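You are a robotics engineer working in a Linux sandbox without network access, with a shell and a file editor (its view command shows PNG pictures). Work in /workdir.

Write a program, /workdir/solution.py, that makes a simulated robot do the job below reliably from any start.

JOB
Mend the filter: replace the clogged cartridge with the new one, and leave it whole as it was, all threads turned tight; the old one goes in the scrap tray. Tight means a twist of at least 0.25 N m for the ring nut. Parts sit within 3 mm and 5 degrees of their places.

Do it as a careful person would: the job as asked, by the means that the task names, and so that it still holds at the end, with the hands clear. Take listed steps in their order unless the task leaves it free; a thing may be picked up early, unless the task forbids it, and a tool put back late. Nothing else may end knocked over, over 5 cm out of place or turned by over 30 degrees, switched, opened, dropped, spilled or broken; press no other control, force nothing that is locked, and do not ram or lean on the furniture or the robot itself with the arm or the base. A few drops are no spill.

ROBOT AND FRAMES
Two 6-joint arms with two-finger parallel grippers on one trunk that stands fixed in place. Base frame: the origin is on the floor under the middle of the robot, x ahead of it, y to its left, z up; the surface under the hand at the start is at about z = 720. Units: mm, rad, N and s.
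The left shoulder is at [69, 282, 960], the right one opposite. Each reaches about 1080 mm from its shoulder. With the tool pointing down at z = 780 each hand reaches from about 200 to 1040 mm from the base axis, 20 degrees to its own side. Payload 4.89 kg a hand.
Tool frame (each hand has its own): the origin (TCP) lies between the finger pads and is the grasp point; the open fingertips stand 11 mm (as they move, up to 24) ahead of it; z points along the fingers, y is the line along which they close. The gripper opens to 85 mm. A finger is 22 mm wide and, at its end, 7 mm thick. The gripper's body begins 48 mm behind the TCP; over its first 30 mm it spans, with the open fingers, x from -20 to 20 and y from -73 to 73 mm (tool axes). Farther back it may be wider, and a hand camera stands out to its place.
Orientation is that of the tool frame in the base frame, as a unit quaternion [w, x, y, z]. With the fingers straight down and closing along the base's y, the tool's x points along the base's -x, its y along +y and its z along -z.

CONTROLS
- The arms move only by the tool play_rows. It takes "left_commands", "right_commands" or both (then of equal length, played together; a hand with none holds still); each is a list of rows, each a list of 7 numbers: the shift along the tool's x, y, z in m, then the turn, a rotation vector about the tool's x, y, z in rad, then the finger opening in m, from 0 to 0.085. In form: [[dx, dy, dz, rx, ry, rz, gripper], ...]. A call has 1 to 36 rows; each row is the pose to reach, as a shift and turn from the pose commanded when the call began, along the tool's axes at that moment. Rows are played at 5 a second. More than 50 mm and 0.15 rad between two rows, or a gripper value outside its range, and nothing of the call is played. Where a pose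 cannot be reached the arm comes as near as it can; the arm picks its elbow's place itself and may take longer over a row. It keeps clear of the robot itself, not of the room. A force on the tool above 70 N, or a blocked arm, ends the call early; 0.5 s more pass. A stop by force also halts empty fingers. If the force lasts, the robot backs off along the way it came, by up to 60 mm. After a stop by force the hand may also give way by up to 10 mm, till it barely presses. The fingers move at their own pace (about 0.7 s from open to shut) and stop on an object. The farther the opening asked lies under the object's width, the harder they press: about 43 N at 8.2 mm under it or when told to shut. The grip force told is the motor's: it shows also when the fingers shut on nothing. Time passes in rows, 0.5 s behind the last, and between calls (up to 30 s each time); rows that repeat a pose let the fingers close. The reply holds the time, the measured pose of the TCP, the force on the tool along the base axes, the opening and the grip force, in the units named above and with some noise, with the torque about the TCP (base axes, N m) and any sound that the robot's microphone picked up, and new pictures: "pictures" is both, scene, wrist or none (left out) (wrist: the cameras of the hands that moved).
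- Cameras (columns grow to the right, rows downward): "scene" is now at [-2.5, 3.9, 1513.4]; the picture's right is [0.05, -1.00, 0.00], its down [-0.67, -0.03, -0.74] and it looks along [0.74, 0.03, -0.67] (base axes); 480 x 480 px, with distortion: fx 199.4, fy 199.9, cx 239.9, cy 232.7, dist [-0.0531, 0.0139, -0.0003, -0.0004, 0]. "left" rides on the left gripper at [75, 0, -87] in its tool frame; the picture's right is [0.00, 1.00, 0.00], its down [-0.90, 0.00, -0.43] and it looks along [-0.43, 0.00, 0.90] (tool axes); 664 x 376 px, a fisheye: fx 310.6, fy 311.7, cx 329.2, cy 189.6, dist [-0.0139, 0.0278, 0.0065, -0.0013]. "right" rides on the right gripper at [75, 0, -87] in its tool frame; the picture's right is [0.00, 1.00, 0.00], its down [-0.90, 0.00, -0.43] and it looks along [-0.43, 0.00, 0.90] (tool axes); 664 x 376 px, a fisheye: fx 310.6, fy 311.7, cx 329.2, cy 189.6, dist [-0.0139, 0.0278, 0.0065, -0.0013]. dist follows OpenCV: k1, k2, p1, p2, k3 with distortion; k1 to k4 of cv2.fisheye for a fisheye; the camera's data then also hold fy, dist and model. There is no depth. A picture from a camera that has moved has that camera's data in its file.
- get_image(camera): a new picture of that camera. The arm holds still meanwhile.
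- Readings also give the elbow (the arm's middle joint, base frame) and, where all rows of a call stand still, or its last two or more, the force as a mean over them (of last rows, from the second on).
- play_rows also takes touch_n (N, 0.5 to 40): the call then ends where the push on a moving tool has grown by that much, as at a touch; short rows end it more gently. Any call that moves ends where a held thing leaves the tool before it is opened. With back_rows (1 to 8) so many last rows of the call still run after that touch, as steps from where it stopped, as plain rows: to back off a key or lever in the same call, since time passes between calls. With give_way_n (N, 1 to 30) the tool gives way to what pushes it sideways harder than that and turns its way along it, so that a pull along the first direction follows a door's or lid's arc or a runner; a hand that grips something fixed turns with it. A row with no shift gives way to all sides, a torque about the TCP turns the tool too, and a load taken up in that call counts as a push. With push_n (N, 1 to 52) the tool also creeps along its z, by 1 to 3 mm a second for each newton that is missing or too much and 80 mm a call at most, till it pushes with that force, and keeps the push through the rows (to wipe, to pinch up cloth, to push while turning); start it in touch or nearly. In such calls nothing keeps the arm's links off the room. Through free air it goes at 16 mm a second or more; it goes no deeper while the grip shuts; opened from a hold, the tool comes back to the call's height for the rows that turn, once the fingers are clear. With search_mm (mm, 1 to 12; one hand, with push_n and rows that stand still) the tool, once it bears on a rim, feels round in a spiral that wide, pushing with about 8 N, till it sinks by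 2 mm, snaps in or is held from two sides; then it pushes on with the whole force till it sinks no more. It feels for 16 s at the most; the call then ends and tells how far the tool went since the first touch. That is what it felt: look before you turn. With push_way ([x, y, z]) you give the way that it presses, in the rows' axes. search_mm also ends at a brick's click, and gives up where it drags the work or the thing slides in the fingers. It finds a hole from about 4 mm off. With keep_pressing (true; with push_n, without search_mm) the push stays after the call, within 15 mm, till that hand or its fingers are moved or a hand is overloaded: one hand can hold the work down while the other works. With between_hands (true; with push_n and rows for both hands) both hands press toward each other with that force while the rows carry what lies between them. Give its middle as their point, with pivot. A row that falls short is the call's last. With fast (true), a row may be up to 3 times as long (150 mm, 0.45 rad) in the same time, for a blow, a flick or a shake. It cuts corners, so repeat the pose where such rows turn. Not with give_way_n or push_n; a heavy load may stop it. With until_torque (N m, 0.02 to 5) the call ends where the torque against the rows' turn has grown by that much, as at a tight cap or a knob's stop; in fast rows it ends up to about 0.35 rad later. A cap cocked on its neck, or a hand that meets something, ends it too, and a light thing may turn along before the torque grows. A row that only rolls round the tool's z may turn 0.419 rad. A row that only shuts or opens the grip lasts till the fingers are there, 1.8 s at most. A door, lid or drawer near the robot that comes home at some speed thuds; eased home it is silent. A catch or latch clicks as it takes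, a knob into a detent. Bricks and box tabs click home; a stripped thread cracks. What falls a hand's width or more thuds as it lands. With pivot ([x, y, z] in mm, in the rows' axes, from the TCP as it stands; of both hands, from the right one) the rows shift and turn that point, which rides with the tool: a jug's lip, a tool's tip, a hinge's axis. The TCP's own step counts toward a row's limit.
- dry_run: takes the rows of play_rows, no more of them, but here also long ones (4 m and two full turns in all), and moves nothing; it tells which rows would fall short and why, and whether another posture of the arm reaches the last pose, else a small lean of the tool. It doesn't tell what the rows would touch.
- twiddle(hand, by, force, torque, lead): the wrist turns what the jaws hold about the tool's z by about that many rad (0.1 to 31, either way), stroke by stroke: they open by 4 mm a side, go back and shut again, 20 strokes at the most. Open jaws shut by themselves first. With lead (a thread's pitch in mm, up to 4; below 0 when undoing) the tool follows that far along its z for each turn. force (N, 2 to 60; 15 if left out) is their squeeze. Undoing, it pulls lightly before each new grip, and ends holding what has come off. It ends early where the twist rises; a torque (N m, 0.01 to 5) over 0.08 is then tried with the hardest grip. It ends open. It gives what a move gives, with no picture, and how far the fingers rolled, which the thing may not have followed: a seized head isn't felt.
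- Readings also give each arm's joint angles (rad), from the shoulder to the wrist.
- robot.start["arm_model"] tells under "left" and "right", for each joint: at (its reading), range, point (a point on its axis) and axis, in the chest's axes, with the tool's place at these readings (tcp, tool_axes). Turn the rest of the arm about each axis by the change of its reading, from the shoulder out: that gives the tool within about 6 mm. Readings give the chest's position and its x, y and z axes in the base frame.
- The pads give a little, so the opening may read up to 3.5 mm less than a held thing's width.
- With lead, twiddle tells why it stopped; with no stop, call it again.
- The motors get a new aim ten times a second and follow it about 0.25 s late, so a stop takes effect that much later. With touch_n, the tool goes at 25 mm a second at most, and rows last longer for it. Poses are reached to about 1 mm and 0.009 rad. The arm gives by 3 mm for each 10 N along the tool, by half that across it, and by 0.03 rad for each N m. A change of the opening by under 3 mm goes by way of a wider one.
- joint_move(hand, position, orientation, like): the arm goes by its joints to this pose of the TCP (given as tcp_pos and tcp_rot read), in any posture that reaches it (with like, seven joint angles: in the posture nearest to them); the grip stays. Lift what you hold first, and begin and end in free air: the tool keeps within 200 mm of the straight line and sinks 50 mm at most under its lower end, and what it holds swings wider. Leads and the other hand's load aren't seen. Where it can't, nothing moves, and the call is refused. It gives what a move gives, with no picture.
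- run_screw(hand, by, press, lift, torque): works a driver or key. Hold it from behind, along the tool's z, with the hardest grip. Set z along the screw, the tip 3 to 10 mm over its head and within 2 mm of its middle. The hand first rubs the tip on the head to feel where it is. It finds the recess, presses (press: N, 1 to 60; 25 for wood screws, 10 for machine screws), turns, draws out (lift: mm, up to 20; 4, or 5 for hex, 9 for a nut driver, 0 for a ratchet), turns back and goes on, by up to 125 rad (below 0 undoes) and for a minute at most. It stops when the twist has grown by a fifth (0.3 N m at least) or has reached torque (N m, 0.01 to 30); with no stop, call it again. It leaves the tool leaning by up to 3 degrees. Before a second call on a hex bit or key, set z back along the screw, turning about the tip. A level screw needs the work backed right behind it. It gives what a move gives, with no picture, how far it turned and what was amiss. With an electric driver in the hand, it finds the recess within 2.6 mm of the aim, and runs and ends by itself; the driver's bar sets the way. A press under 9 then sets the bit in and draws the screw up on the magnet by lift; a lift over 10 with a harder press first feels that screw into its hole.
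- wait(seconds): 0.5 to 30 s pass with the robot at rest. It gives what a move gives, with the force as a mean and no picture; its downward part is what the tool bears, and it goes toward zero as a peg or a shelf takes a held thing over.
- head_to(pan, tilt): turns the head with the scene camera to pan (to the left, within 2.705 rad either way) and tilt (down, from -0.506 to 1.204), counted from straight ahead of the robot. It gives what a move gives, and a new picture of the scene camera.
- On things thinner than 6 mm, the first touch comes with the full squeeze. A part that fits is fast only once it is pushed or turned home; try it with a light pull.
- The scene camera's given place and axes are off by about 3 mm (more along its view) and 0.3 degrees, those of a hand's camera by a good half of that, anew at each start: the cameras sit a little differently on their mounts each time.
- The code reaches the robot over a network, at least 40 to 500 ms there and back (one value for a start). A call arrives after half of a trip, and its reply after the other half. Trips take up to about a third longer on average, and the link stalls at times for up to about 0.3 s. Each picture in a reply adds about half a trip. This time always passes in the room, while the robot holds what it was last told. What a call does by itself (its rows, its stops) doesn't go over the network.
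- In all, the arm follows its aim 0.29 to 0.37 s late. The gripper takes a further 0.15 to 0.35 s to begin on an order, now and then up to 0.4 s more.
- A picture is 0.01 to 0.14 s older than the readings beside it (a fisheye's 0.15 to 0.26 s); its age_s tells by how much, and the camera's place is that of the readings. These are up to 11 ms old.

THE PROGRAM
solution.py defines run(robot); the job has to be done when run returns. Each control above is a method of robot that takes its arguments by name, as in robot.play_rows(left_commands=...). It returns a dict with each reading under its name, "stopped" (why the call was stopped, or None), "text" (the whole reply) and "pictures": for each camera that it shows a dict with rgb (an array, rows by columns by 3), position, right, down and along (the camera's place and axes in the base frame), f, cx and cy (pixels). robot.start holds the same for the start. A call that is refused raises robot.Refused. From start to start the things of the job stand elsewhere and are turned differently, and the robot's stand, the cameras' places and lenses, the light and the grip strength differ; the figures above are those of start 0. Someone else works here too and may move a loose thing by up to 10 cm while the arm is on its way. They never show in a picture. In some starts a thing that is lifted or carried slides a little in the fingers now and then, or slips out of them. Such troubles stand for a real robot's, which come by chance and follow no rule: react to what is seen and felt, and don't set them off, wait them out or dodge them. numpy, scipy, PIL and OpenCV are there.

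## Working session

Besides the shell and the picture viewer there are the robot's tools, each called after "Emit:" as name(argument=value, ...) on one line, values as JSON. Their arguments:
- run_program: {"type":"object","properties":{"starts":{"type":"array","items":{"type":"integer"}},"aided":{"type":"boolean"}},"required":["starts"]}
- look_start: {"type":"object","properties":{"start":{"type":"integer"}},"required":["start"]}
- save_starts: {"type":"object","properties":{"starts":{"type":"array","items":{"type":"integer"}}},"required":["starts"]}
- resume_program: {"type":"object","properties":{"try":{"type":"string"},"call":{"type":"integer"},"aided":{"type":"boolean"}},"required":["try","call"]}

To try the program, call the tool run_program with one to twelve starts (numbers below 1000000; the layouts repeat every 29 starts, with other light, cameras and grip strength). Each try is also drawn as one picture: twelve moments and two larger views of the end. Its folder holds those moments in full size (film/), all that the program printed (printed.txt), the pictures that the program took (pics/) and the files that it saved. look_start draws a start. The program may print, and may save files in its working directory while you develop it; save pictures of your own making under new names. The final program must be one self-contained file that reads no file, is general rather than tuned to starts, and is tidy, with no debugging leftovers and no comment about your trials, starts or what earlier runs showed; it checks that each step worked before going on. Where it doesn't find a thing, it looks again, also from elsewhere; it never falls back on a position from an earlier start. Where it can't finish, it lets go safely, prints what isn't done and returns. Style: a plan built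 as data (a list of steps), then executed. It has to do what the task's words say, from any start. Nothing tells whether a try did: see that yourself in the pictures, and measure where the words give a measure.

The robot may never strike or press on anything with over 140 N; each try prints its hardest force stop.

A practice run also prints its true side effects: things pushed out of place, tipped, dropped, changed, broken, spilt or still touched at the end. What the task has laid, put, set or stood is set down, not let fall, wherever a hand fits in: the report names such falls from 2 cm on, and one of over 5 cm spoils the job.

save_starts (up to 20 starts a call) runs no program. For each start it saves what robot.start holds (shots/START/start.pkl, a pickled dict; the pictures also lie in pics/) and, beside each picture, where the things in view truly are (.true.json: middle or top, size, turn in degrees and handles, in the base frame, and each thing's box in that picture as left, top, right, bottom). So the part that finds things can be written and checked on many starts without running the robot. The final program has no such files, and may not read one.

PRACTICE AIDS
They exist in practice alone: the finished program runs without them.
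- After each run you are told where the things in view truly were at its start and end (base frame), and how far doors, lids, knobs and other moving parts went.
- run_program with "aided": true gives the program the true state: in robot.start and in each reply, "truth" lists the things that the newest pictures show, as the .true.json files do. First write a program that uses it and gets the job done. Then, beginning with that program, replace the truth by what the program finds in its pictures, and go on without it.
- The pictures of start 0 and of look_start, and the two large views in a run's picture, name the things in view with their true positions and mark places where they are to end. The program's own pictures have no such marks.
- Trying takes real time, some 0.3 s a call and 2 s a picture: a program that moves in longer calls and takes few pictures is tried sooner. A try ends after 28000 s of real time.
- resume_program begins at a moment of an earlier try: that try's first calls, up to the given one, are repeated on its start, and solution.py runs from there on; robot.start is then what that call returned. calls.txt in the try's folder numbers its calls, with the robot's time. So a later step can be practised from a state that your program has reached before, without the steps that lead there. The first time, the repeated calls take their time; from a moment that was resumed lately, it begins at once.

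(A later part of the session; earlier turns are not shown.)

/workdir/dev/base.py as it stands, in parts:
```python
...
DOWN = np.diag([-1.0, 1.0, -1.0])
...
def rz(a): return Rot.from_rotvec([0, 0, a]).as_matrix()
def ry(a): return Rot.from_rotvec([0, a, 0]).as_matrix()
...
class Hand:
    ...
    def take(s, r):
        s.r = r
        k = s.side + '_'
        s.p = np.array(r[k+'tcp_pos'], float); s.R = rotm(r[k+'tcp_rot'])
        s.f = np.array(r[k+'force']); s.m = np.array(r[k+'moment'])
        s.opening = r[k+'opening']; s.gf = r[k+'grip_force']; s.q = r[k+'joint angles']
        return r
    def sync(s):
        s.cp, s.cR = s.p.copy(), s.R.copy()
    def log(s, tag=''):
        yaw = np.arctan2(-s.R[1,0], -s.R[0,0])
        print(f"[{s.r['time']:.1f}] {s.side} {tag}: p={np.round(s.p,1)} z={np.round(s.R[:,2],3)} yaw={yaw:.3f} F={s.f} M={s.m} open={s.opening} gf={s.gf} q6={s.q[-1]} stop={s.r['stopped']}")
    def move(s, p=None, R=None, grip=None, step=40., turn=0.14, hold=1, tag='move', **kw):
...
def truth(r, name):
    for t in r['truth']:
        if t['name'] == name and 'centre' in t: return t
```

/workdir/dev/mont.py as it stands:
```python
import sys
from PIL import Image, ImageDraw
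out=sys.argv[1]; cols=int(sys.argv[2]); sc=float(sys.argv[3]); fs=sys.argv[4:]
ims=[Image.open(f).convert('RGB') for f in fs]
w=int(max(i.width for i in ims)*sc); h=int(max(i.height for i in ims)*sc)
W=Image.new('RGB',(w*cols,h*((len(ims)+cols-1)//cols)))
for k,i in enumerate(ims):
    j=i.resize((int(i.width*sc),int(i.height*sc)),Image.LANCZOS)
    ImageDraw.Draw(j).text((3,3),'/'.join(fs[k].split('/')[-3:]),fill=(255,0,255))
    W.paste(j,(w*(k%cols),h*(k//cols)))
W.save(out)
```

View /workdir/m.png

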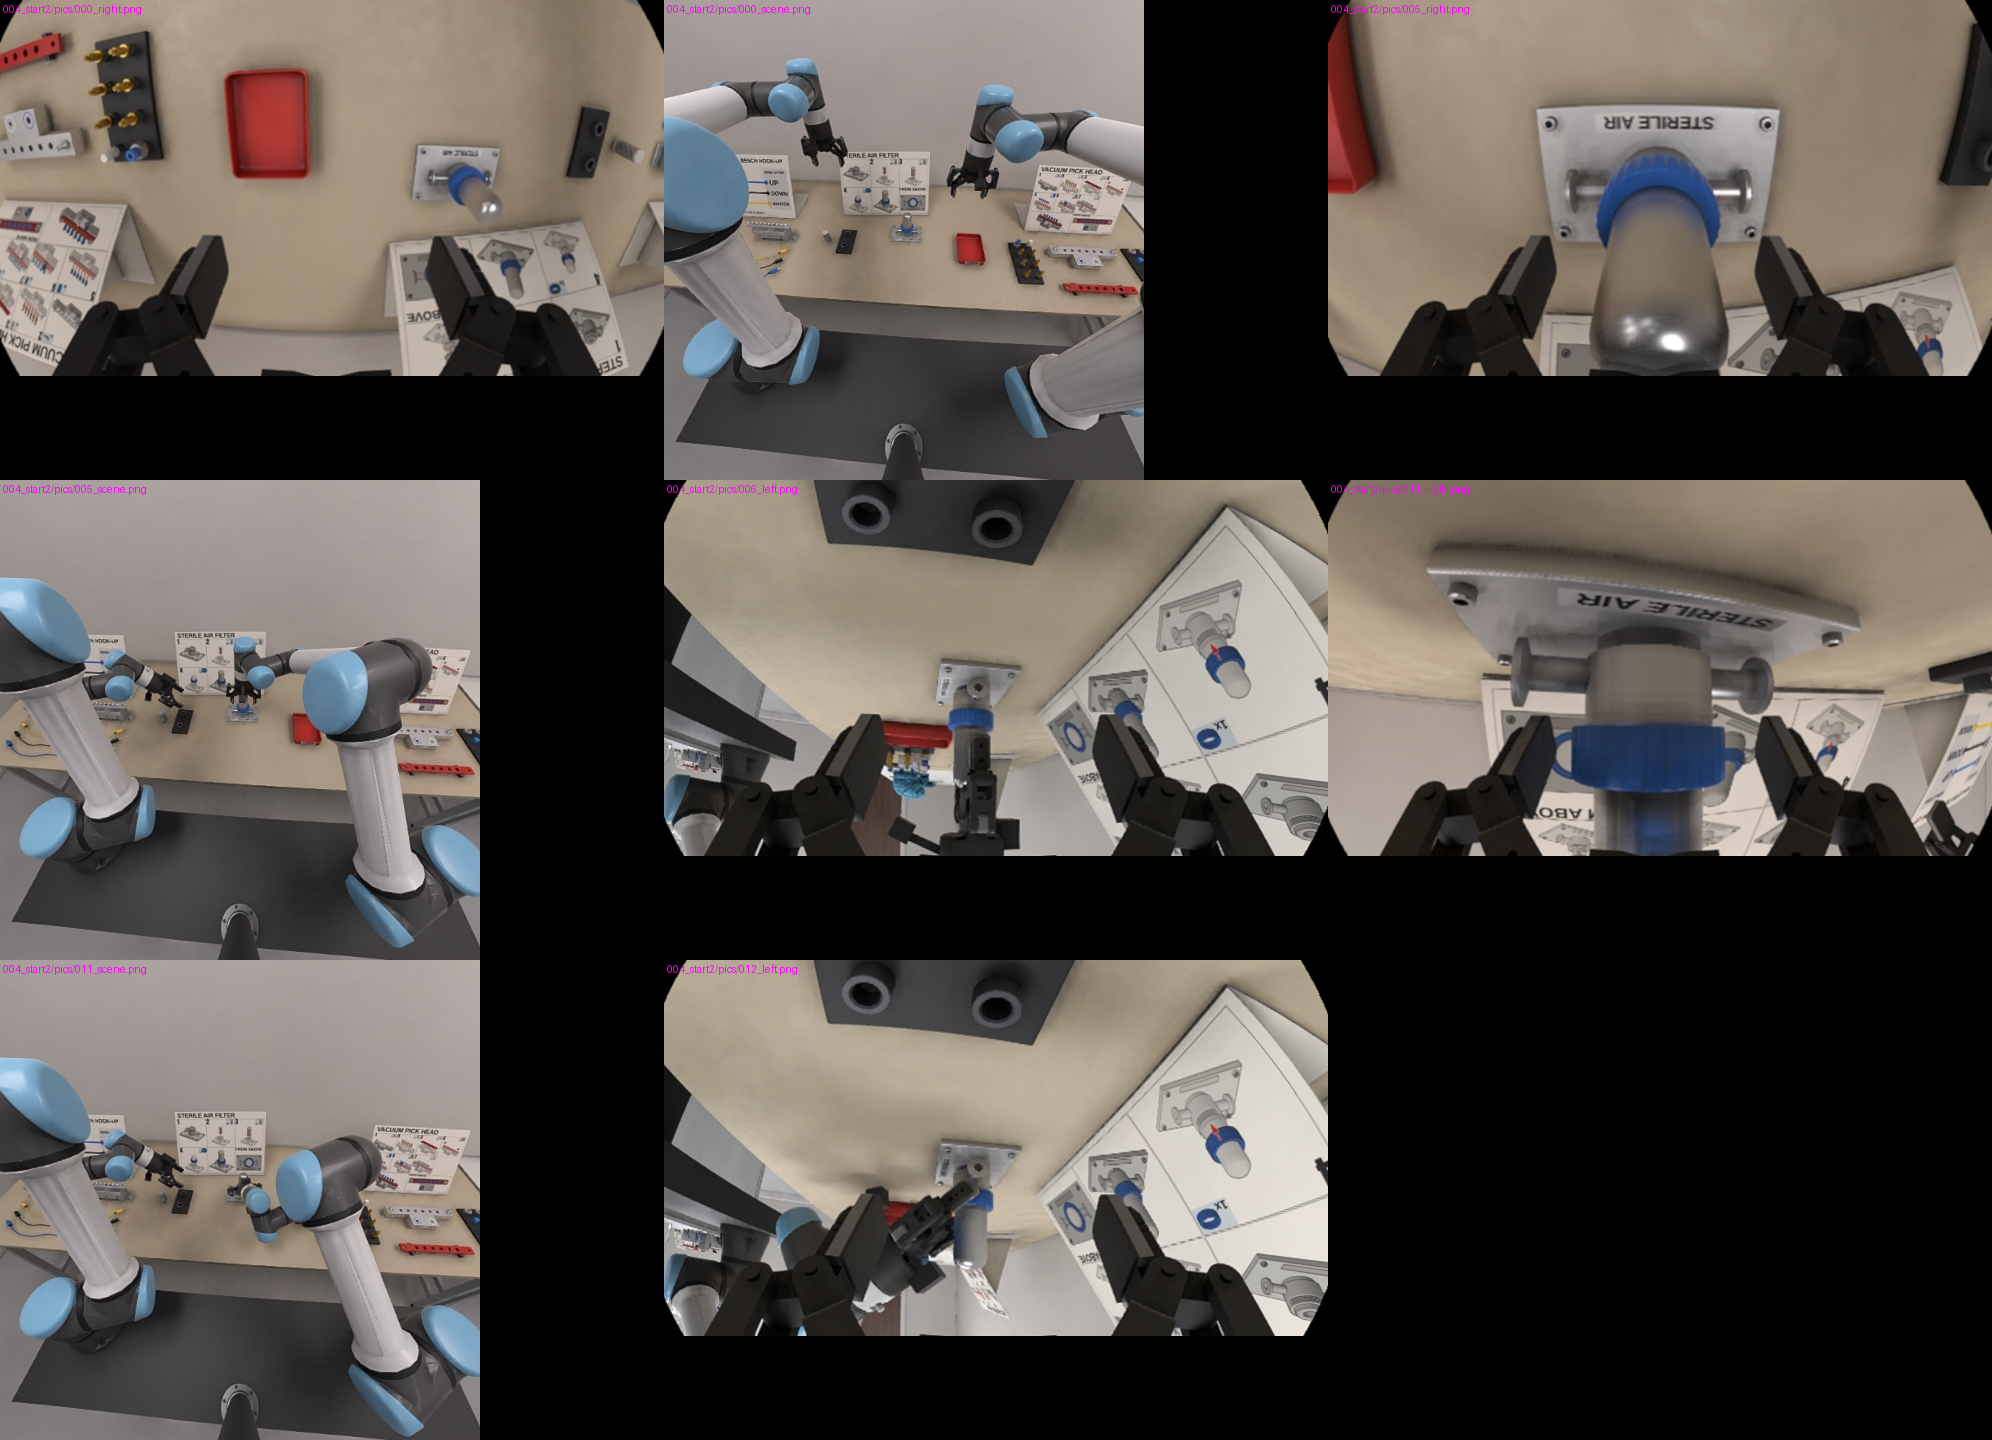

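View /workdir/runs/004_start2/film.png

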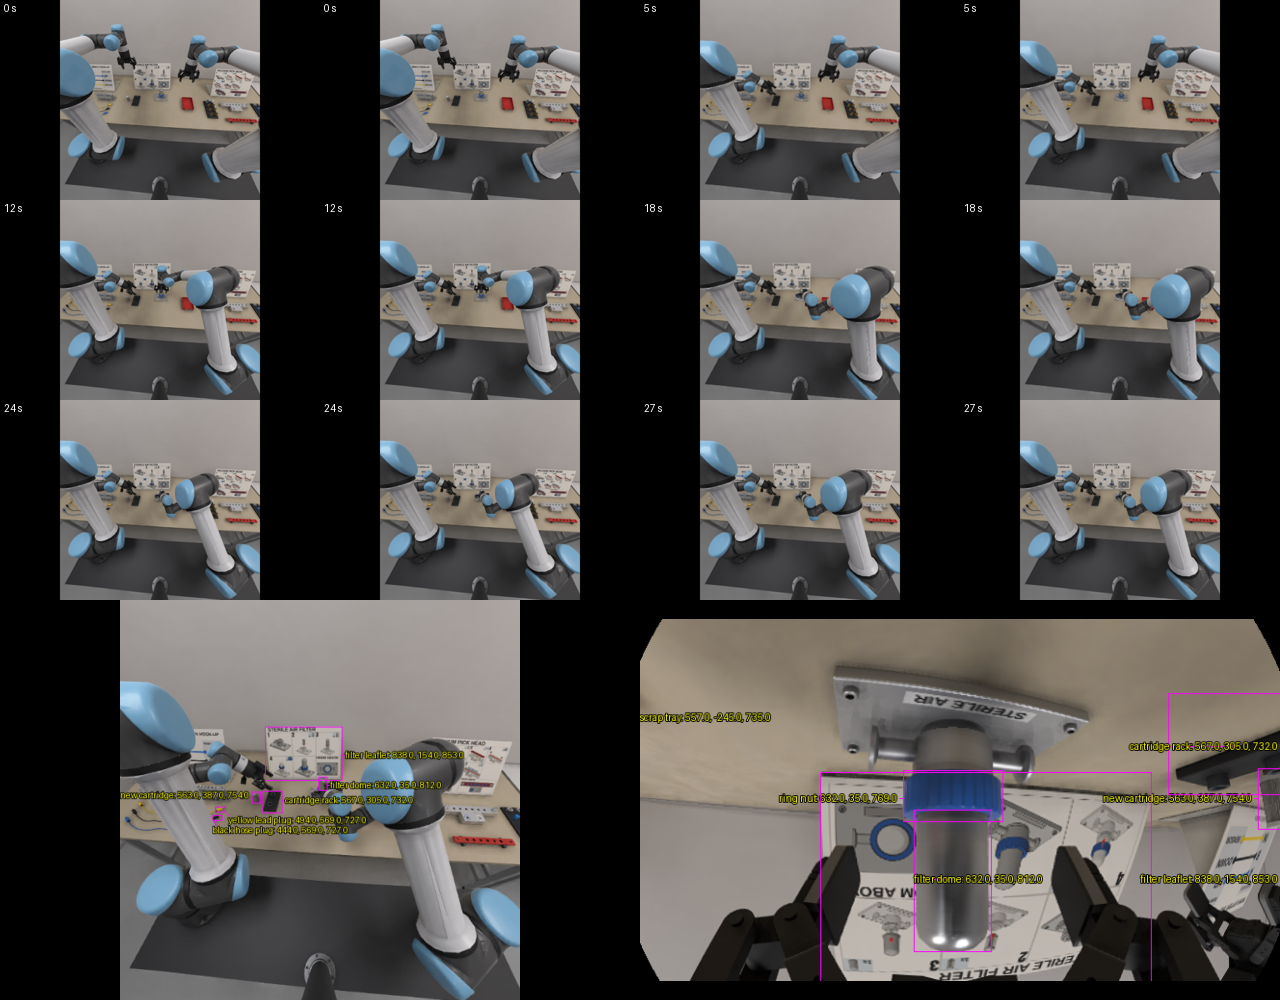

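```bash
cd /workdir; cat > dev/e3.py <<'E'
def tilt(az, th): return rz(az) @ ry(-th) @ DOWN
def run(robot):
    H = Hand(robot,'right')
    H.log = lambda tag='': print(tag, 'cmd', np.round(H.cp,1), 'err', np.round(H.p-H.cp,1), 'rot', np.round(Rot.from_matrix(H.R@H.cR.T).as_rotvec(),3), 't', H.r['time'])
    P = np.array([560,-50,900.])
    H.move(P, tag='big')
    for i in range(3): H.move(tag='still')
    H.take(robot.wait(seconds=2)); H.log('wait')
    for d in ([1,0,0],[1,0,0],[-1,0,0],[-1,0,0],[0,1,0],[0,1,0],[0,-1,0],[0,-1,0],[0,0,-1],[0,0,-1],[0,0,1],[0,0,1]):
        H.move(H.cp+d, tag=str(d))
    for d in ([10,0,0],[-10,0,0],[0,10,0],[0,-10,0],[0,0,-10],[0,0,10],[0,0,-50],[0,0,50],[50,0,0],[-50,0,0],[0,50,0],[0,-50,0]):
        H.move(H.cp+d, tag=str(d))
    for d in ([0,0,-50],[0,0,50],[50,0,0],[-50,0,0],[0,50,0],[0,-50,0]):
        H.move(H.cp+d, step=5, hold=3, tag='slow'+str(d))
    H.move(P,tilt(0,0.9)); H.move(P,tilt(0.5,0.9));H.move(P,tilt(1.0,0.9));H.move(P,tilt(0.5,0.9));H.move(P,tilt(0,0.9))
E
cat dev/base.py dev/e3.py > solution.py
```

```text
(no output)
```

Emit:
run_program(starts=[2], aided=true)

```text
start 2: the program ran to its end; ended at 80 s after 40 calls; force stops 0; side effects: none; picture: runs/005_start2/film.png
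truly, at the start (base frame, mm): filter dome middle [632.0, 35.0, 812.0], turned -90.0 degrees; new cartridge middle [563.0, 387.0, 754.0], turned 131.0 degrees; ring nut middle [632.0, 35.0, 769.0], turned -90.0 degrees; scrap tray top [557.0, -245.0, 724.0], turned -90.0 degrees; scrap tray middle [557.0, -245.0, 735.0], turned -90.0 degrees; cartridge rack middle [567.0, 305.0, 732.0], turned -90.0 degrees; filter leaflet middle [838.0, 154.0, 853.0], turned -86.0 degrees; brass stem middle [532.0, -450.0, 759.0], turned -90.0 degrees; air coupling middle [582.0, -450.0, 757.0], turned -90.0 degrees; brass stem middle [482.0, -450.0, 759.0], turned -90.0 degrees; brass stem middle [432.0, -450.0, 759.0], turned -90.0 degrees; exhaust silencer middle [582.0, -500.0, 758.0], turned -90.0 degrees
truly, at the end (base frame, mm): filter dome middle [632.0, 35.0, 812.0], turned -90.0 degrees; new cartridge middle [563.0, 387.0, 754.0], turned 131.0 degrees; ring nut middle [632.0, 35.0, 769.0], turned -90.0 degrees; scrap tray top [557.0, -245.0, 724.0], turned -90.0 degrees; scrap tray middle [557.0, -245.0, 735.0], turned -90.0 degrees; filter leaflet middle [838.0, 154.0, 853.0], turned -86.0 degrees; cartridge rack middle [567.0, 305.0, 732.0], turned -90.0 degrees; air coupling middle [582.0, -450.0, 757.0], turned -90.0 degrees
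0.1 1.  0.4] rot [0. 0. 0.] t 14.0
[-1, 0, 0] cmd [560. -50. 900.] err [ 0.3 -0.2  0.5] rot [0. 0. 0.] t 15.5
[0, 1, 0] cmd [560. -49. 900.] err [0.4 0.  0.8] rot [0. 0. 0.] t 17.0
[0, 1, 0] cmd [560. -48. 900.] err [ 0.4 -1.   0.8] rot [0. 0. 0.] t 18.4
[0, -1, 0] cmd [560. -49. 900.] err [0.4 0.  0.8] rot [0. 0. 0.] t 20.0
[0, -1, 0] cmd [560. -50. 900.] err [0.2 0.  0.8] rot [0. 0. 0.] t 21.5
[0, 0, -1] cmd [560. -50. 899.] err [0.3 0.  0.5] rot [0. 0. 0.] t 23.0
[0, 0, -1] cmd [560. -50. 898.] err [ 0.5 -0.2  0.7] rot [0. 0. 0.] t 24.5
[0, 0, 1] cmd [560. -50. 899.] err [-0.6  0.9  0.9] rot [0. 0. 0.] t 25.9
[0, 0, 1] cmd [560. -50. 900.] err [0.4 1.1 0.8] rot [0. 0. 0.] t 27.4
[10, 0, 0] cmd [570. -50. 900.] err [-0.3  0.9  0.8] rot [0. 0. 0.] t 28.9
[-10, 0, 0] cmd [560. -50. 900.] err [0.3 1.  0.9] rot [0. 0. 0.] t 30.4
[0, 10, 0] cmd [560. -40. 900.] err [-0.6  1.2 -0.6] rot [0. 0. 0.] t 31.9
[0, -10, 0] cmd [560. -50. 900.] err [0.  2.2 0.5] rot [0.002 0.    0.   ] t 33.4
[0, 0, -10] cmd [560. -50. 890.] err [-1.   1.5  0.6] rot [0. 0. 0.] t 34.9
[0, 0, 10] cmd [560. -50. 900.] err [-0.7  0.4  0.5] rot [0. 0. 0.] t 36.4
[0, 0, -50] cmd [560. -50. 850.] err [ 0.1 -2.7 -1. ] rot [0. 0. 0.] t 38.1
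[0, 0, 50] cmd [560. -50. 900.] err [ 0.8  0.2 -0.3] rot [ 0.    -0.002  0.   ] t 39.8
[50, 0, 0] cmd [610. -50. 900.] err [ 0.7  0.9 -1.2] rot [0. 0. 0.] t 41.5
[-50, 0, 0] cmd [560. -50. 900.] err [ 0.3  1.6 -0.3] rot [ 0.    -0.002  0.   ] t 43.2
[0, 50, 0] cmd [560.   0. 900.] err [ 1.2  2.2 -1.3] rot [0. 0. 0.] t 44.9
[0, -50, 0] cmd [560. -50. 900.] err [ 0.3  1.8 -1.3] rot [0.002 0.    0.   ] t 46.5
slow[0, 0, -50] cmd [560. -50. 850.] err [-0.2  0.5  0.2] rot [0. 0. 0.] t 50.2
slow[0, 0, 50] cmd [560. -50. 900.] err [0.1 0.6 0. ] rot [0. 0. 0.] t 53.9
slow[50, 0, 0] cmd [610. -50. 900.] err [0.9 0.9 0.9] rot [0. 0. 0.] t 57.5
slow[-50, 0, 0] cmd [560. -50. 900.] err [ 0.7 -0.2  0.8] rot [0. 0. 0.] t 61.2
slow[0, 50, 0] cmd [560.   0. 900.] err [0.5 0.9 0.6] rot [0. 0. 0.] t 64.8
slow[0, -50, 0] cmd [560. -50. 900.] err [ 0.2 -0.3  1.1] rot [0. 0. 0.] t 68.5
move cmd [560. -50. 900.] err [0.1 0.8 0.1] rot [ 0.001  0.002 -0.002] t 71.2
move cmd [560. -50. 900.] err [0.2 1.3 0.2] rot [ 0.002  0.    -0.003] t 73.3
move cmd [560. -50. 900.] err [ 0.  -0.8  0.2] rot [ 0.002 -0.001 -0.001] t 75.5
move cmd [560. -50. 900.] err [ 0.7  0.9 -0.1] rot [-0.    -0.001 -0.002] t 77.6
move cmd [560. -50. 900.] err [ 1.3  0.5 -0.2] rot [ 0.004  0.002 -0.   ] t 79.7
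```

```bash
cd /workdir; head -12 runs/005_start2/printed.txt
```

```text
big cmd [560. -50. 900.] err [0.2 2.1 1.4] rot [0. 0. 0.] t 2.1
still cmd [560. -50. 900.] err [0.2 2.1 1.4] rot [0. 0. 0.] t 3.5
still cmd [560. -50. 900.] err [0.2 2.1 1.4] rot [0. 0. 0.] t 5.1
still cmd [560. -50. 900.] err [0.2 2.1 1.4] rot [0. 0. 0.] t 6.6
wait cmd [560. -50. 900.] err [0.2 2.1 1.4] rot [0. 0. 0.] t 9.6
[1, 0, 0] cmd [561. -50. 900.] err [0.3 0.9 1.5] rot [0. 0. 0.] t 11.1
[1, 0, 0] cmd [562. -50. 900.] err [0.2 1.1 0.8] rot [0. 0. 0.] t 12.5
[-1, 0, 0] cmd [561. -50. 900.] err [0.1 1.  0.4] rot [0. 0. 0.] t 14.0
[-1, 0, 0] cmd [560. -50. 900.] err [ 0.3 -0.2  0.5] rot [0. 0. 0.] t 15.5
[0, 1, 0] cmd [560. -49. 900.] err [0.4 0.  0.8] rot [0. 0. 0.] t 17.0
[0, 1, 0] cmd [560. -48. 900.] err [ 0.4 -1.   0.8] rot [0. 0. 0.] t 18.4
[0, -1, 0] cmd [560. -49. 900.] err [0.4 0.  0.8] rot [0. 0. 0.] t 20.0
```

```bash
cd /workdir; cat >> dev/base.py <<'E'

def tilt(az, th): return rz(az) @ ry(-th) @ DOWN

def play(s, poses, tag='play', **kw):
    """poses: list of (p, R, grip) absolute"""
    rows = []
    for p, R, g in poses:
        rows.append([float(v) for v in (*(s.cR.T @ (p - s.cp)/1000), *Rot.from_matrix(s.cR.T @ R).as_rotvec(), g/1000)])
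    r = s.take(s.robot.play_rows(**{s.side+'_commands': rows}, **kw))
    s.grip = poses[-1][2]
    s.cp, s.cR = np.array(poses[-1][0],float), poses[-1][1]
    if r['stopped'] or 'push_n' in kw or 'give_way_n' in kw: s.sync()
    s.log(tag)
    extra = r['text'].split('head pan, tilt')[-1].split('\n')[1:]
    if extra and not r['stopped']: print('   ', extra)
    return r
Hand.play = play
def settle(s, p, n=3, tol=0.4):
    for i in range(n):
        e = np.array(p) - s.p
        if np.linalg.norm(e) < tol: break
        s.move(s.cp + e, tag='settle')
Hand.settle = settle
def show(r, *names):
    for t in r.get('truth', []):
        if t['name'] in names and 'centre' in t: print('     ', t['name'], t['centre'], t['yaw'], t['tilt'], t['foot_top_z'], t['size'])
TH = np.radians(52)
def nutpose(c, z, az, ahead=10.):
    R = tilt(az, TH)
    return np.array([c[0], c[1], z]) - R[:,2]*ahead, R
def twist(H, c):
    return H.m[2] + np.cross((H.p - [c[0],c[1],0])/1000, H.f)[2]
def arc(H, c, z0, z1, a0, a1, g, step=0.14, **kw):
    n = int(np.ceil(abs(a1-a0)/step))
    P = [(*nutpose(c, z0+(z1-z0)*i/n, a0+(a1-a0)*i/n), g) for i in range(1, n+1)]
    return H.play(P+[P[-1]], **kw)
E
cat > dev/e4.py <<'E'
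def run(robot):
    L = Hand(robot,'left'); H = Hand(robot,'right')
    d = np.array(truth(robot.start,'filter dome')['centre']); c = d[:2]
    L.move([560,380,1050])
    A0, A1 = -0.3, 1.27
    z = 773.
    p, R = nutpose(c, z, A0)
    H.move(p - R[:,2]*90 + [0,0,60], R, grip=72)
    H.move(p - R[:,2]*40, R)
    H.move(p, R, step=8); H.settle(p)
    for k in range(12):
        H.move(grip=48, hold=3, tag='grip')
        for a0,a1 in ([(A0,A0+0.05),(A0+0.05,A0+0.15),(A0+0.15,A0+0.4),(A0+0.4,A1)] if k==0 else [(A0,A1)]):
            r = arc(H, c, z, z, a0, a1, 48, tag='undo')
            print('   twist', round(twist(H,c),3))
        r = H.move(grip=70, hold=3, tag='open', pictures='wrist')
        show(r, 'ring nut','filter dome')
        t = truth(r,'ring nut')
        if t: z = t['centre'][2] + 4
        arc(H, c, z, z, A1, A0, 70, tag='back')
E
cat dev/base.py dev/e4.py > solution.py
```

```text
(no output)
```

Emit:
run_program(starts=[2], aided=true)

```text
start 2: the program ran to its end; ended at 167 s after 58 calls; force stops 0; side effects: none; picture: runs/006_start2/film.png
truly, at the start (base frame, mm): filter dome middle [632.0, 35.0, 812.0], turned -90.0 degrees; new cartridge middle [563.0, 387.0, 754.0], turned 131.0 degrees; ring nut middle [632.0, 35.0, 769.0], turned -90.0 degrees; scrap tray top [557.0, -245.0, 724.0], turned -90.0 degrees; scrap tray middle [557.0, -245.0, 735.0], turned -90.0 degrees; cartridge rack middle [567.0, 305.0, 732.0], turned -90.0 degrees; filter leaflet middle [838.0, 154.0, 853.0], turned -86.0 degrees; brass stem middle [532.0, -450.0, 759.0], turned -90.0 degrees; air coupling middle [582.0, -450.0, 757.0], turned -90.0 degrees; brass stem middle [482.0, -450.0, 759.0], turned -90.0 degrees; brass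 stem middle [432.0, -450.0, 759.0], turned -90.0 degrees; exhaust silencer middle [582.0, -500.0, 758.0], turned -90.0 degrees
truly, at the end (base frame, mm): filter dome middle [632.0, 35.0, 812.0], turned -90.0 degrees; new cartridge middle [563.0, 387.0, 754.0], turned 131.0 degrees; ring nut middle [632.0, 35.0, 777.0], turned -90.0 degrees; scrap tray top [557.0, -245.0, 724.0], turned -90.0 degrees; filter leaflet middle [838.0, 154.0, 853.0], turned -86.0 degrees; cartridge rack middle [567.0, 305.0, 732.0], turned -90.0 degrees; scrap tray middle [557.0, -245.0, 735.0], turned -90.0 degrees; yellow lead plug middle [494.0, 569.0, 727.0], turned -146.0 degrees; black hose plug middle [444.0, 569.0, 727.0], turned -146.0 degrees; blue hose plug middle [394.0, 569.0, 727.0], turned -146.0 degrees
37.1 785.2] z=[ 0.752 -0.233 -0.617] yaw=-0.305 F=[-0.6 -0.4 -0.3] M=[ 0.01  0.03 -0.01] open=70.3 gf=0.0 q6=0.792 stop=None
[131.5] right grip: p=[624.4  37.4 785.5] z=[ 0.752 -0.231 -0.617] yaw=-0.307 F=[-0.6  0.4  0.3] M=[ 0.02  0.01 -0.01] open=55.6 gf=27.6 q6=0.792 stop=None
[135.2] right undo: p=[629.6  27.5 786.2] z=[ 0.231  0.755 -0.614] yaw=1.268 F=[1.3 2.7 1.7] M=[ 0.03  0.34 -0.02] open=55.6 gf=26.9 q6=-0.794 stop=None
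   twist -0.017
[137.9] right open: p=[629.6  27.5 786.2] z=[ 0.231  0.755 -0.614] yaw=1.268 F=[ 0.1 -0.5  0.9] M=[ 0.01 -0.03  0.01] open=70.0 gf=0.1 q6=-0.794 stop=None
      filter dome [632.0, 35.0, 812.0] -90.0 0 [770.0, 854.0] [45.0, 45.0, 84.0]
      ring nut [632.0, 35.0, 776.0] 91.0 0 [766.0, 785.0] [56.0, 56.0, 19.0]
[141.8] right back: p=[623.9  36.6 785.4] z=[ 0.754 -0.23  -0.615] yaw=-0.301 F=[-0.1 -0.2  0.4] M=[-0.03  0.01  0.  ] open=70.0 gf=0.0 q6=0.784 stop=None
[144.1] right grip: p=[624.2  37.4 786. ] z=[ 0.753 -0.228 -0.617] yaw=-0.302 F=[-0.1  0.1  0. ] M=[0.   0.   0.01] open=55.5 gf=27.4 q6=0.784 stop=None
[147.8] right undo: p=[629.6  27.  786.4] z=[ 0.235  0.753 -0.615] yaw=1.261 F=[ 0.1 -2.1  3.2] M=[ 0.02  0.28 -0.04] open=55.5 gf=27.9 q6=-0.789 stop=None
   twist -0.034
[150.5] right open: p=[629.6  26.9 786.4] z=[ 0.233  0.755 -0.613] yaw=1.257 F=[-0.5  0.6 -0.7] M=[ 0.01  0.   -0.02] open=69.9 gf=0.1 q6=-0.789 stop=None
      filter dome [632.0, 35.0, 812.0] -90.0 0 [770.0, 854.0] [45.0, 45.0, 84.0]
      ring nut [632.0, 35.0, 776.0] 180.0 0 [767.0, 786.0] [56.0, 56.0, 19.0]
[154.4] right back: p=[624.2  38.1 785.6] z=[ 0.754 -0.23  -0.615] yaw=-0.302 F=[0.3 0.6 0.2] M=[0.   0.03 0.  ] open=69.9 gf=0.1 q6=0.785 stop=None
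[156.9] right grip: p=[624.5  37.2 785.5] z=[ 0.754 -0.23  -0.615] yaw=-0.302 F=[-0.3  0.1  0.9] M=[0.02 0.01 0.01] open=55.7 gf=27.2 q6=0.784 stop=None
[160.6] right undo: p=[629.6  27.3 786.3] z=[ 0.233  0.754 -0.615] yaw=1.266 F=[ 1.7 -1.2  0.8] M=[ 0.    0.02 -0.03] open=55.7 gf=27.7 q6=-0.791 stop=None
   twist -0.014
[162.9] right open: p=[629.5  28.4 785.4] z=[ 0.233  0.754 -0.615] yaw=1.266 F=[-0.3 -0.9  0.6] M=[-0.02 -0.01  0.02] open=70.3 gf=0.0 q6=-0.789 stop=None
      filter dome [632.0, 35.0, 812.0] -90.0 0 [770.0, 854.0] [45.0, 45.0, 84.0]
      ring nut [632.0, 35.0, 777.0] -90.0 0 [767.0, 786.0] [56.0, 56.0, 19.0]
[166.8] right back: p=[623.8  38.1 787.4] z=[ 0.752 -0.235 -0.616] yaw=-0.304 F=[-0.5  0.4 -0.3] M=[-0.01  0.   -0.01] open=70.3 gf=0.0 q6=0.794 stop=None
```

```bash
cd /workdir; grep -v dome runs/006_start2/printed.txt | sed 's/z=\[[^]]*\]//' | head -75; python3 dev/mont.py m.png 3 1 $(ls runs/006_start2/pics/*right.png | tail -12)
```

```text
[1.7] left move: p=[ 561.8  380.6 1052.4]  yaw=0.000 F=[ 0.4 -0.2 -0.3] M=[0.   0.03 0.04] open=85.1 gf=0.1 q6=-0.192 stop=None
[4.3] right move: p=[555.4  60.8 893.6]  yaw=-0.305 F=[0.8 0.2 0.1] M=[ 0.03  0.   -0.05] open=72.5 gf=0.3 q6=0.916 stop=None
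[6.2] right move: p=[592.8  47.6 802.5]  yaw=-0.301 F=[ 0.8 -1.1  0.6] M=[-0.02  0.01 -0.04] open=72.5 gf=0.1 q6=0.845 stop=None
[8.5] right move: p=[625.2  37.3 779.7]  yaw=-0.305 F=[ 0.8 -0.4 -0.2] M=[-0.01  0.    0.01] open=72.5 gf=0.1 q6=0.791 stop=None
[10.0] right settle: p=[624.   37.3 780. ]  yaw=-0.305 F=[ 0.5 -0.1  0.4] M=[-0.01 -0.01 -0.01] open=72.5 gf=0.1 q6=0.791 stop=None
[11.5] right settle: p=[625.   37.2 778.7]  yaw=-0.305 F=[ 1.5  0.3 -0.3] M=[0.02 0.03 0.02] open=72.5 gf=0.1 q6=0.791 stop=None
[12.9] right settle: p=[624.   37.2 778.8]  yaw=-0.305 F=[ 0.2 -0.7 -0.2] M=[-0.03 -0.01  0.04] open=72.5 gf=0.0 q6=0.791 stop=None
[15.4] right grip: p=[624.   37.4 778.9]  yaw=-0.302 F=[ 0.1 -0.2  1.4] M=[ 0.   -0.01 -0.19] open=55.7 gf=27.6 q6=0.791 stop=None
[16.9] right undo: p=[623.9  37.  778.9]  yaw=-0.256 F=[-3.9  0.  -4.6] M=[ 0.09 -0.04 -0.16] open=55.7 gf=27.5 q6=0.731 stop=None
   twist -0.152
[18.4] right undo: p=[623.6  36.4 778.9]  yaw=-0.153 F=[-2.9  1.   0.5] M=[ 0.   -0.07 -0.04] open=55.7 gf=27.6 q6=0.606 stop=None
   twist -0.044
[20.1] right undo: p=[623.5  34.2 779. ]  yaw=0.095 F=[-3.1 -0.2 -0.9] M=[ 0.01  0.2  -0.03] open=55.7 gf=27.3 q6=0.346 stop=None
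   twist -0.031
[23.2] right undo: p=[629.4  27.  779.6]  yaw=1.266 F=[-0.1  0.9  3.6] M=[ 0.09 -0.05  0.  ] open=55.7 gf=26.5 q6=-0.792 stop=None
   twist -0.003
[25.5] right open: p=[629.6  27.1 778.5]  yaw=1.268 F=[ 0.1  0.1 -1. ] M=[-0.05 -0.02 -0.04] open=69.9 gf=0.1 q6=-0.794 stop=None
      ring nut [632.0, 35.0, 770.0] 0.0 0 [761.0, 780.0] [56.0, 56.0, 19.0]
[29.4] right back: p=[624.   37.4 780.6]  yaw=-0.302 F=[ 0.1 -0.4  0.9] M=[-0.01  0.03 -0.02] open=69.9 gf=0.0 q6=0.791 stop=None
[31.7] right grip: p=[624.1  37.5 780.6]  yaw=-0.304 F=[-1.   0.6 -0.3] M=[ 0.03  0.02 -0.07] open=55.6 gf=28.0 q6=0.789 stop=None
[35.4] right undo: p=[629.4  27.  781.2]  yaw=1.265 F=[-0.3 -3.1  3. ] M=[0.05 0.06 0.01] open=55.6 gf=27.0 q6=-0.792 stop=None
   twist 0.016
[37.7] right open: p=[629.5  27.8 780.2]  yaw=1.264 F=[ 0.2 -0.1 -0.7] M=[-0.02 -0.01  0.  ] open=70.1 gf=0.0 q6=-0.789 stop=None
      ring nut [632.0, 35.0, 771.0] 89.0 0 [761.0, 780.0] [56.0, 56.0, 19.0]
[41.7] right back: p=[624.5  37.5 782.5]  yaw=-0.298 F=[0.2 0.  0.1] M=[0.01 0.   0.01] open=70.1 gf=0.0 q6=0.787 stop=None
[44.0] right grip: p=[624.5  37.3 782.4]  yaw=-0.298 F=[-0.6  0.  -0.1] M=[-0.07  0.12 -0.05] open=55.6 gf=27.1 q6=0.785 stop=None
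[47.6] right undo: p=[629.6  27.6 782.8]  yaw=1.278 F=[-0.4  0.6  3.1] M=[-0.06 -0.01 -0.03] open=55.6 gf=27.1 q6=-0.798 stop=None
   twist -0.034
[49.9] right open: p=[629.8  27.5 782.1]  yaw=1.278 F=[-0.1  0.3  0.1] M=[-0.01  0.01 -0.02] open=70.7 gf=0.2 q6=-0.799 stop=None
      ring nut [632.0, 35.0, 771.0] 179.0 0 [762.0, 781.0] [56.0, 56.0, 19.0]
[53.8] right back: p=[625.2  36.7 781.4]  yaw=-0.306 F=[ 0.7 -0.3  0.4] M=[ 0.01  0.03 -0.01] open=70.7 gf=0.1 q6=0.787 stop=None
[56.1] right grip: p=[625.1  37.  781.3]  yaw=-0.307 F=[ 0.3 -0.6  0. ] M=[ 0.18 -0.22  0.01] open=55.7 gf=27.2 q6=0.787 stop=None
[59.8] right undo: p=[629.8  28.2 781.9]  yaw=1.271 F=[0.7 3.1 2.7] M=[-0.02  0.03 -0.03] open=55.7 gf=27.3 q6=-0.798 stop=None
   twist -0.032
[62.2] right open: p=[629.8  27.1 781.1]  yaw=1.259 F=[-0.4  0.   0. ] M=[-0.01  0.01  0.02] open=70.9 gf=0.0 q6=-0.787 stop=None
      ring nut [632.0, 35.0, 772.0] -91.0 0 [762.0, 781.0] [56.0, 56.0, 19.0]
[66.1] right back: p=[624.7  37.4 781.6]  yaw=-0.303 F=[ 0.1 -0.3  1.4] M=[ 0.   -0.02  0.  ] open=70.9 gf=0.1 q6=0.789 stop=None
[68.6] right grip: p=[624.4  37.3 781.8]  yaw=-0.302 F=[-0.4  0.6  0.5] M=[0.02 0.03 0.  ] open=55.4 gf=27.5 q6=0.789 stop=None
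[72.3] right undo: p=[629.7  27.4 782.7]  yaw=1.266 F=[1.1 1.3 1.2] M=[-0.03  0.   -0.01] open=55.4 gf=27.3 q6=-0.791 stop=None
   twist -0.005
[74.8] right open: p=[629.7  27.3 782.7]  yaw=1.266 F=[ 0.  -0.9 -1.4] M=[0.01 0.   0.03] open=70.8 gf=0.1 q6=-0.791 stop=None
      ring nut [632.0, 35.0, 773.0] -1.0 0 [763.0, 782.0] [56.0, 56.0, 19.0]
[78.7] right back: p=[624.   37.9 783.5]  yaw=-0.304 F=[-0.2  0.  -0.1] M=[-0.01 -0.03 -0.01] open=70.8 gf=0.1 q6=0.789 stop=None
[81.5] right grip: p=[624.   37.4 783.4]  yaw=-0.303 F=[ 0.4 -0.5 -0.8] M=[ 0.   -0.01  0.  ] open=55.7 gf=27.5 q6=0.787 stop=None
[85.2] right undo: p=[629.5  27.1 784.2]  yaw=1.272 F=[ 1.3 -3.   1.6] M=[-0.01  0.02 -0.08] open=55.7 gf=27.6 q6=-0.794 stop=None
   twist -0.062
[87.5] right open: p=[629.7  28.1 783.6]  yaw=1.272 F=[0.7 0.  0.6] M=[-0.02  0.02  0.02] open=70.0 gf=0.1 q6=-0.792 stop=None
      ring nut [632.0, 35.0, 773.0] 90.0 0 [764.0, 783.0] [56.0, 56.0, 19.0]
[91.4] right back: p=[624.3  36.6 782.9]  yaw=-0.307 F=[-0.6  0.5 -0.1] M=[ 0.03 -0.02 -0.01] open=70.0 gf=0.0 q6=0.789 stop=None
[94.0] right grip: p=[624.4  37.1 783. ]  yaw=-0.305 F=[ 0.  -0.3  0. ] M=[ 0.02 -0.02  0.01] open=55.6 gf=27.2 q6=0.787 stop=None
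[97.7] right undo: p=[629.5  27.5 783.6]  yaw=1.264 F=[ 4.  -2.2  0.6] M=[-0.06  0.06 -0.08] open=55.6 gf=27.2 q6=-0.791 stop=None
   twist -0.045
[100.8] right open: p=[629.6  27.5 783.6]  yaw=1.262 F=[-0.2 -0.1 -0.3] M=[0.02 0.   0.02] open=70.0 gf=0.1 q6=-0.792 stop=None
      ring nut [632.0, 35.0, 774.0] 179.0 0 [764.0, 783.0] [56.0, 56.0, 19.0]
[104.7] right back: p=[624.5  37.8 784.4]  yaw=-0.305 F=[-0.6 -0.2  0.3] M=[ 0.04  0.01 -0.02] open=70.0 gf=0.1 q6=0.791 stop=None
[107.2] right grip: p=[624.6  37.5 784.5]  yaw=-0.301 F=[-3.  -1.8 -0.1] M=[-0.01 -0.04 -0.02] open=55.5 gf=26.8 q6=0.789 stop=None
[110.9] right undo: p=[629.8  27.3 785.3]  yaw=1.273 F=[-2.7  0.7  2.9] M=[-0.05 -0.01  0.01] open=55.5 gf=26.9 q6=-0.798 stop=None
   twist -0.012
[113.2] right open: p=[630.7  27.3 784.4]  yaw=1.273 F=[-0.1  0.9  0.2] M=[0.02 0.02 0.01] open=70.3 gf=0.1 q6=-0.798 stop=None
      ring nut [632.0, 35.0, 774.0] -90.0 0 [765.0, 784.0] [56.0, 56.0, 19.0]
[117.1] right back: p=[624.5  38.3 783.2]  yaw=-0.297 F=[1.  0.2 0.5] M=[-0.04 -0.04 -0.02] open=70.3 gf=0.1 q6=0.789 stop=None
[119.5] right grip: p=[624.5  37.5 783.2]  yaw=-0.298 F=[-1.3 -3.3  1.1] M=[-0.21  0.01  0.03] open=55.8 gf=27.5 q6=0.789 stop=None
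[123.2] right undo: p=[629.5  27.5 784.1]  yaw=1.277 F=[ 1.  -1.5  0.8] M=[-0.02 -0.05  0.02] open=55.8 gf=27.4 q6=-0.796 stop=None
   twist 0.031
[125.3] right open: p=[629.5  27.5 784.2]  yaw=1.266 F=[-0.7 -0.4  0.5] M=[0.03 0.   0.  ] open=70.3 gf=0.0 q6=-0.796 stop=None
      ring nut [632.0, 35.0, 775.0] 1.0 0 [766.0, 785.0] [56.0, 56.0, 19.0]
[129.2] right back: p=[624.4  37.1 785.2]  yaw=-0.305 F=[-0.6 -0.4 -0.3] M=[ 0.01  0.03 -0.01] open=70.3 gf=0.0 q6=0.792 stop=None
[131.5] right grip: p=[624.4  37.4 785.5]  yaw=-0.307 F=[-0.6  0.4  0.3] M=[ 0.02  0.01 -0.01] open=55.6 gf=27.6 q6=0.792 stop=None
[135.2] right undo: p=[629.6  27.5 786.2]  yaw=1.268 F=[1.3 2.7 1.7] M=[ 0.03  0.34 -0.02] open=55.6 gf=26.9 q6=-0.794 stop=None
   twist -0.017
[137.9] right open: p=[629.6  27.5 786.2]  yaw=1.268 F=[ 0.1 -0.5  0.9] M=[ 0.01 -0.03  0.01] open=70.0 gf=0.1 q6=-0.794 stop=None
      ring nut [632.0, 35.0, 776.0] 91.0 0 [766.0, 785.0] [56.0, 56.0, 19.0]
[141.8] right back: p=[623.9  36.6 785.4]  yaw=-0.301 F=[-0.1 -0.2  0.4] M=[-0.03  0.01  0.  ] open=70.0 gf=0.0 q6=0.784 stop=None
[144.1] right grip: p=[624.2  37.4 786. ]  yaw=-0.302 F=[-0.1  0.1  0. ] M=[0.   0.   0.01] open=55.5 gf=27.4 q6=0.784 stop=None
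[147.8] right undo: p=[629.6  27.  786.4]  yaw=1.261 F=[ 0.1 -2.1  3.2] M=[ 0.02  0.28 -0.04] open=55.5 gf=27.9 q6=-0.789 stop=None
```

View /workdir/m.png

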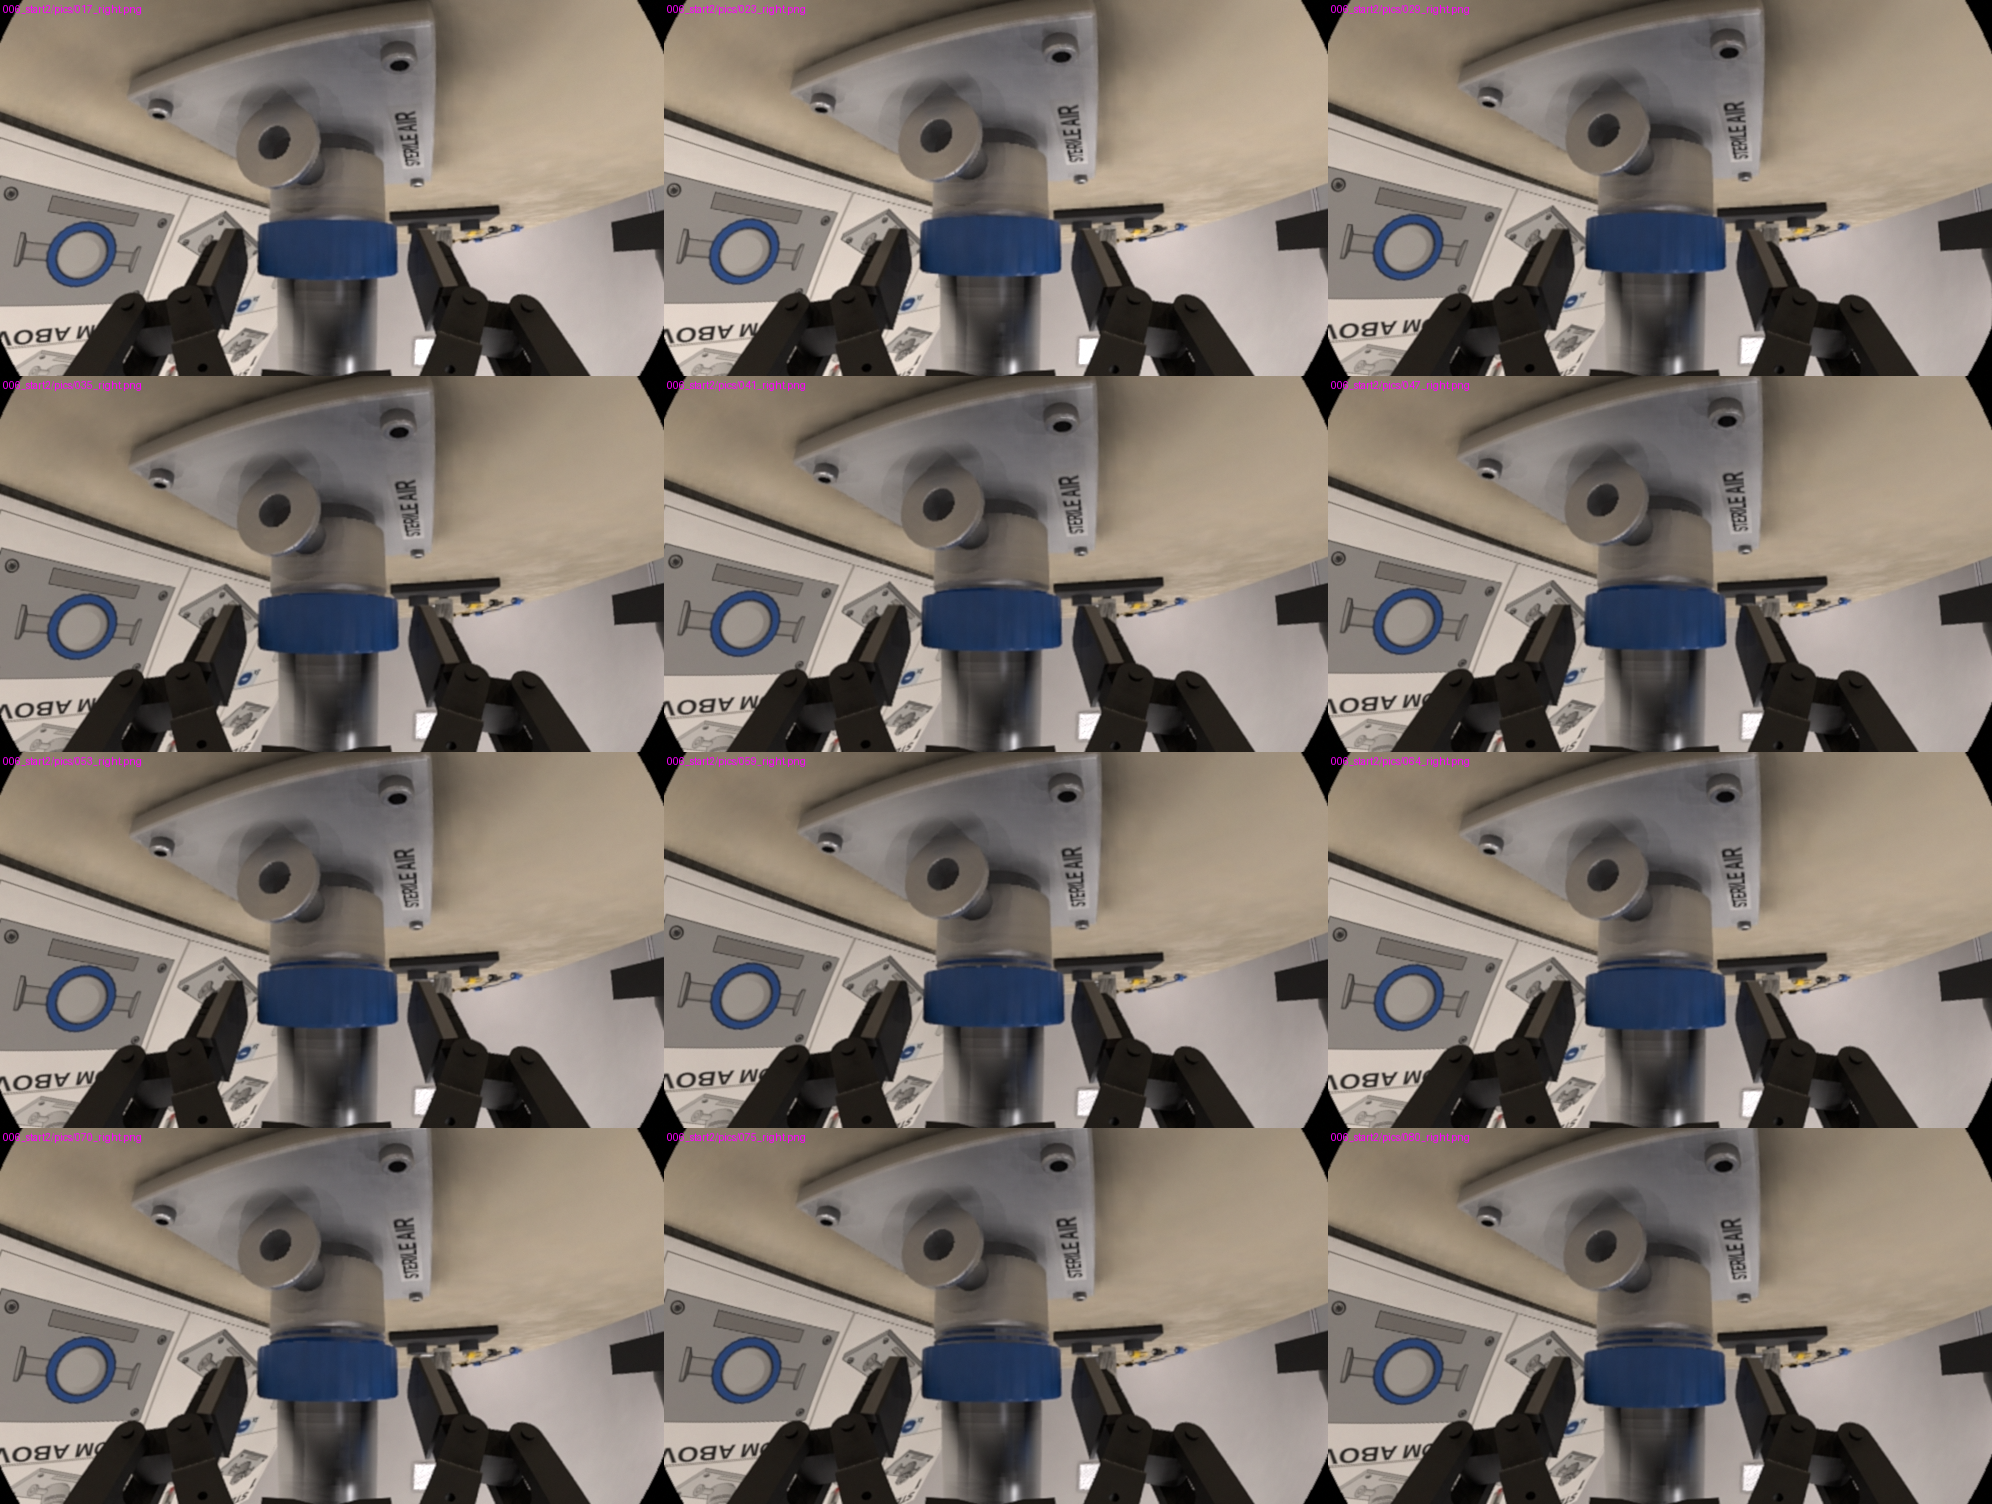

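```bash
cd /workdir; cat > dev/e5.py <<'E'
def run(robot):
    L = Hand(robot,'left'); H = Hand(robot,'right')
    c = np.array([632.,35])
    A0, A1 = -0.3, 1.27
    z = 781.
    for k in range(8):
        H.move(grip=48, hold=3, tag='grip')
        r = arc(H, c, z, z+0.6, A0, A1, 48, tag='undo')
        H.move(H.cp+[0,0,2.5], hold=3, tag='pull')
        free = H.f[2] > -3
        H.move(H.cp-[0,0,2.5], hold=3, tag='unpull')
        r = H.move(grip=70, hold=3, tag='open', pictures='wrist')
        show(r, 'ring nut','filter dome')
        t = truth(r,'ring nut')
        if t: z = t['centre'][2] + 4
        arc(H, c, z, z, A1, A0, 70, tag='back')
        if free: break
    p,R = nutpose(c,z,A0)
    H.move(p-R[:,2]*80, grip=85)
    H.move([c[0]-60,c[1],920],DOWN)
    H.move([*c,880]); H.move([*c,830],step=10); H.settle([*c,830])
    H.move(grip=30,hold=3,pictures='wrist')
    for dz in (3,3,3,10,20,50):
        r = H.move(H.cp+[0,0,dz],hold=3,step=5,pictures='wrist'); show(r, 'ring nut','filter dome','clogged cartridge')
    L.move([600,c[1]+260,880], tilt(-1.35,0.7))
    r=robot.get_image(camera='left'); show(r, 'ring nut','filter dome','clogged cartridge')
E
cat dev/base.py dev/e5.py > solution.py
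```

```text
(no output)
```

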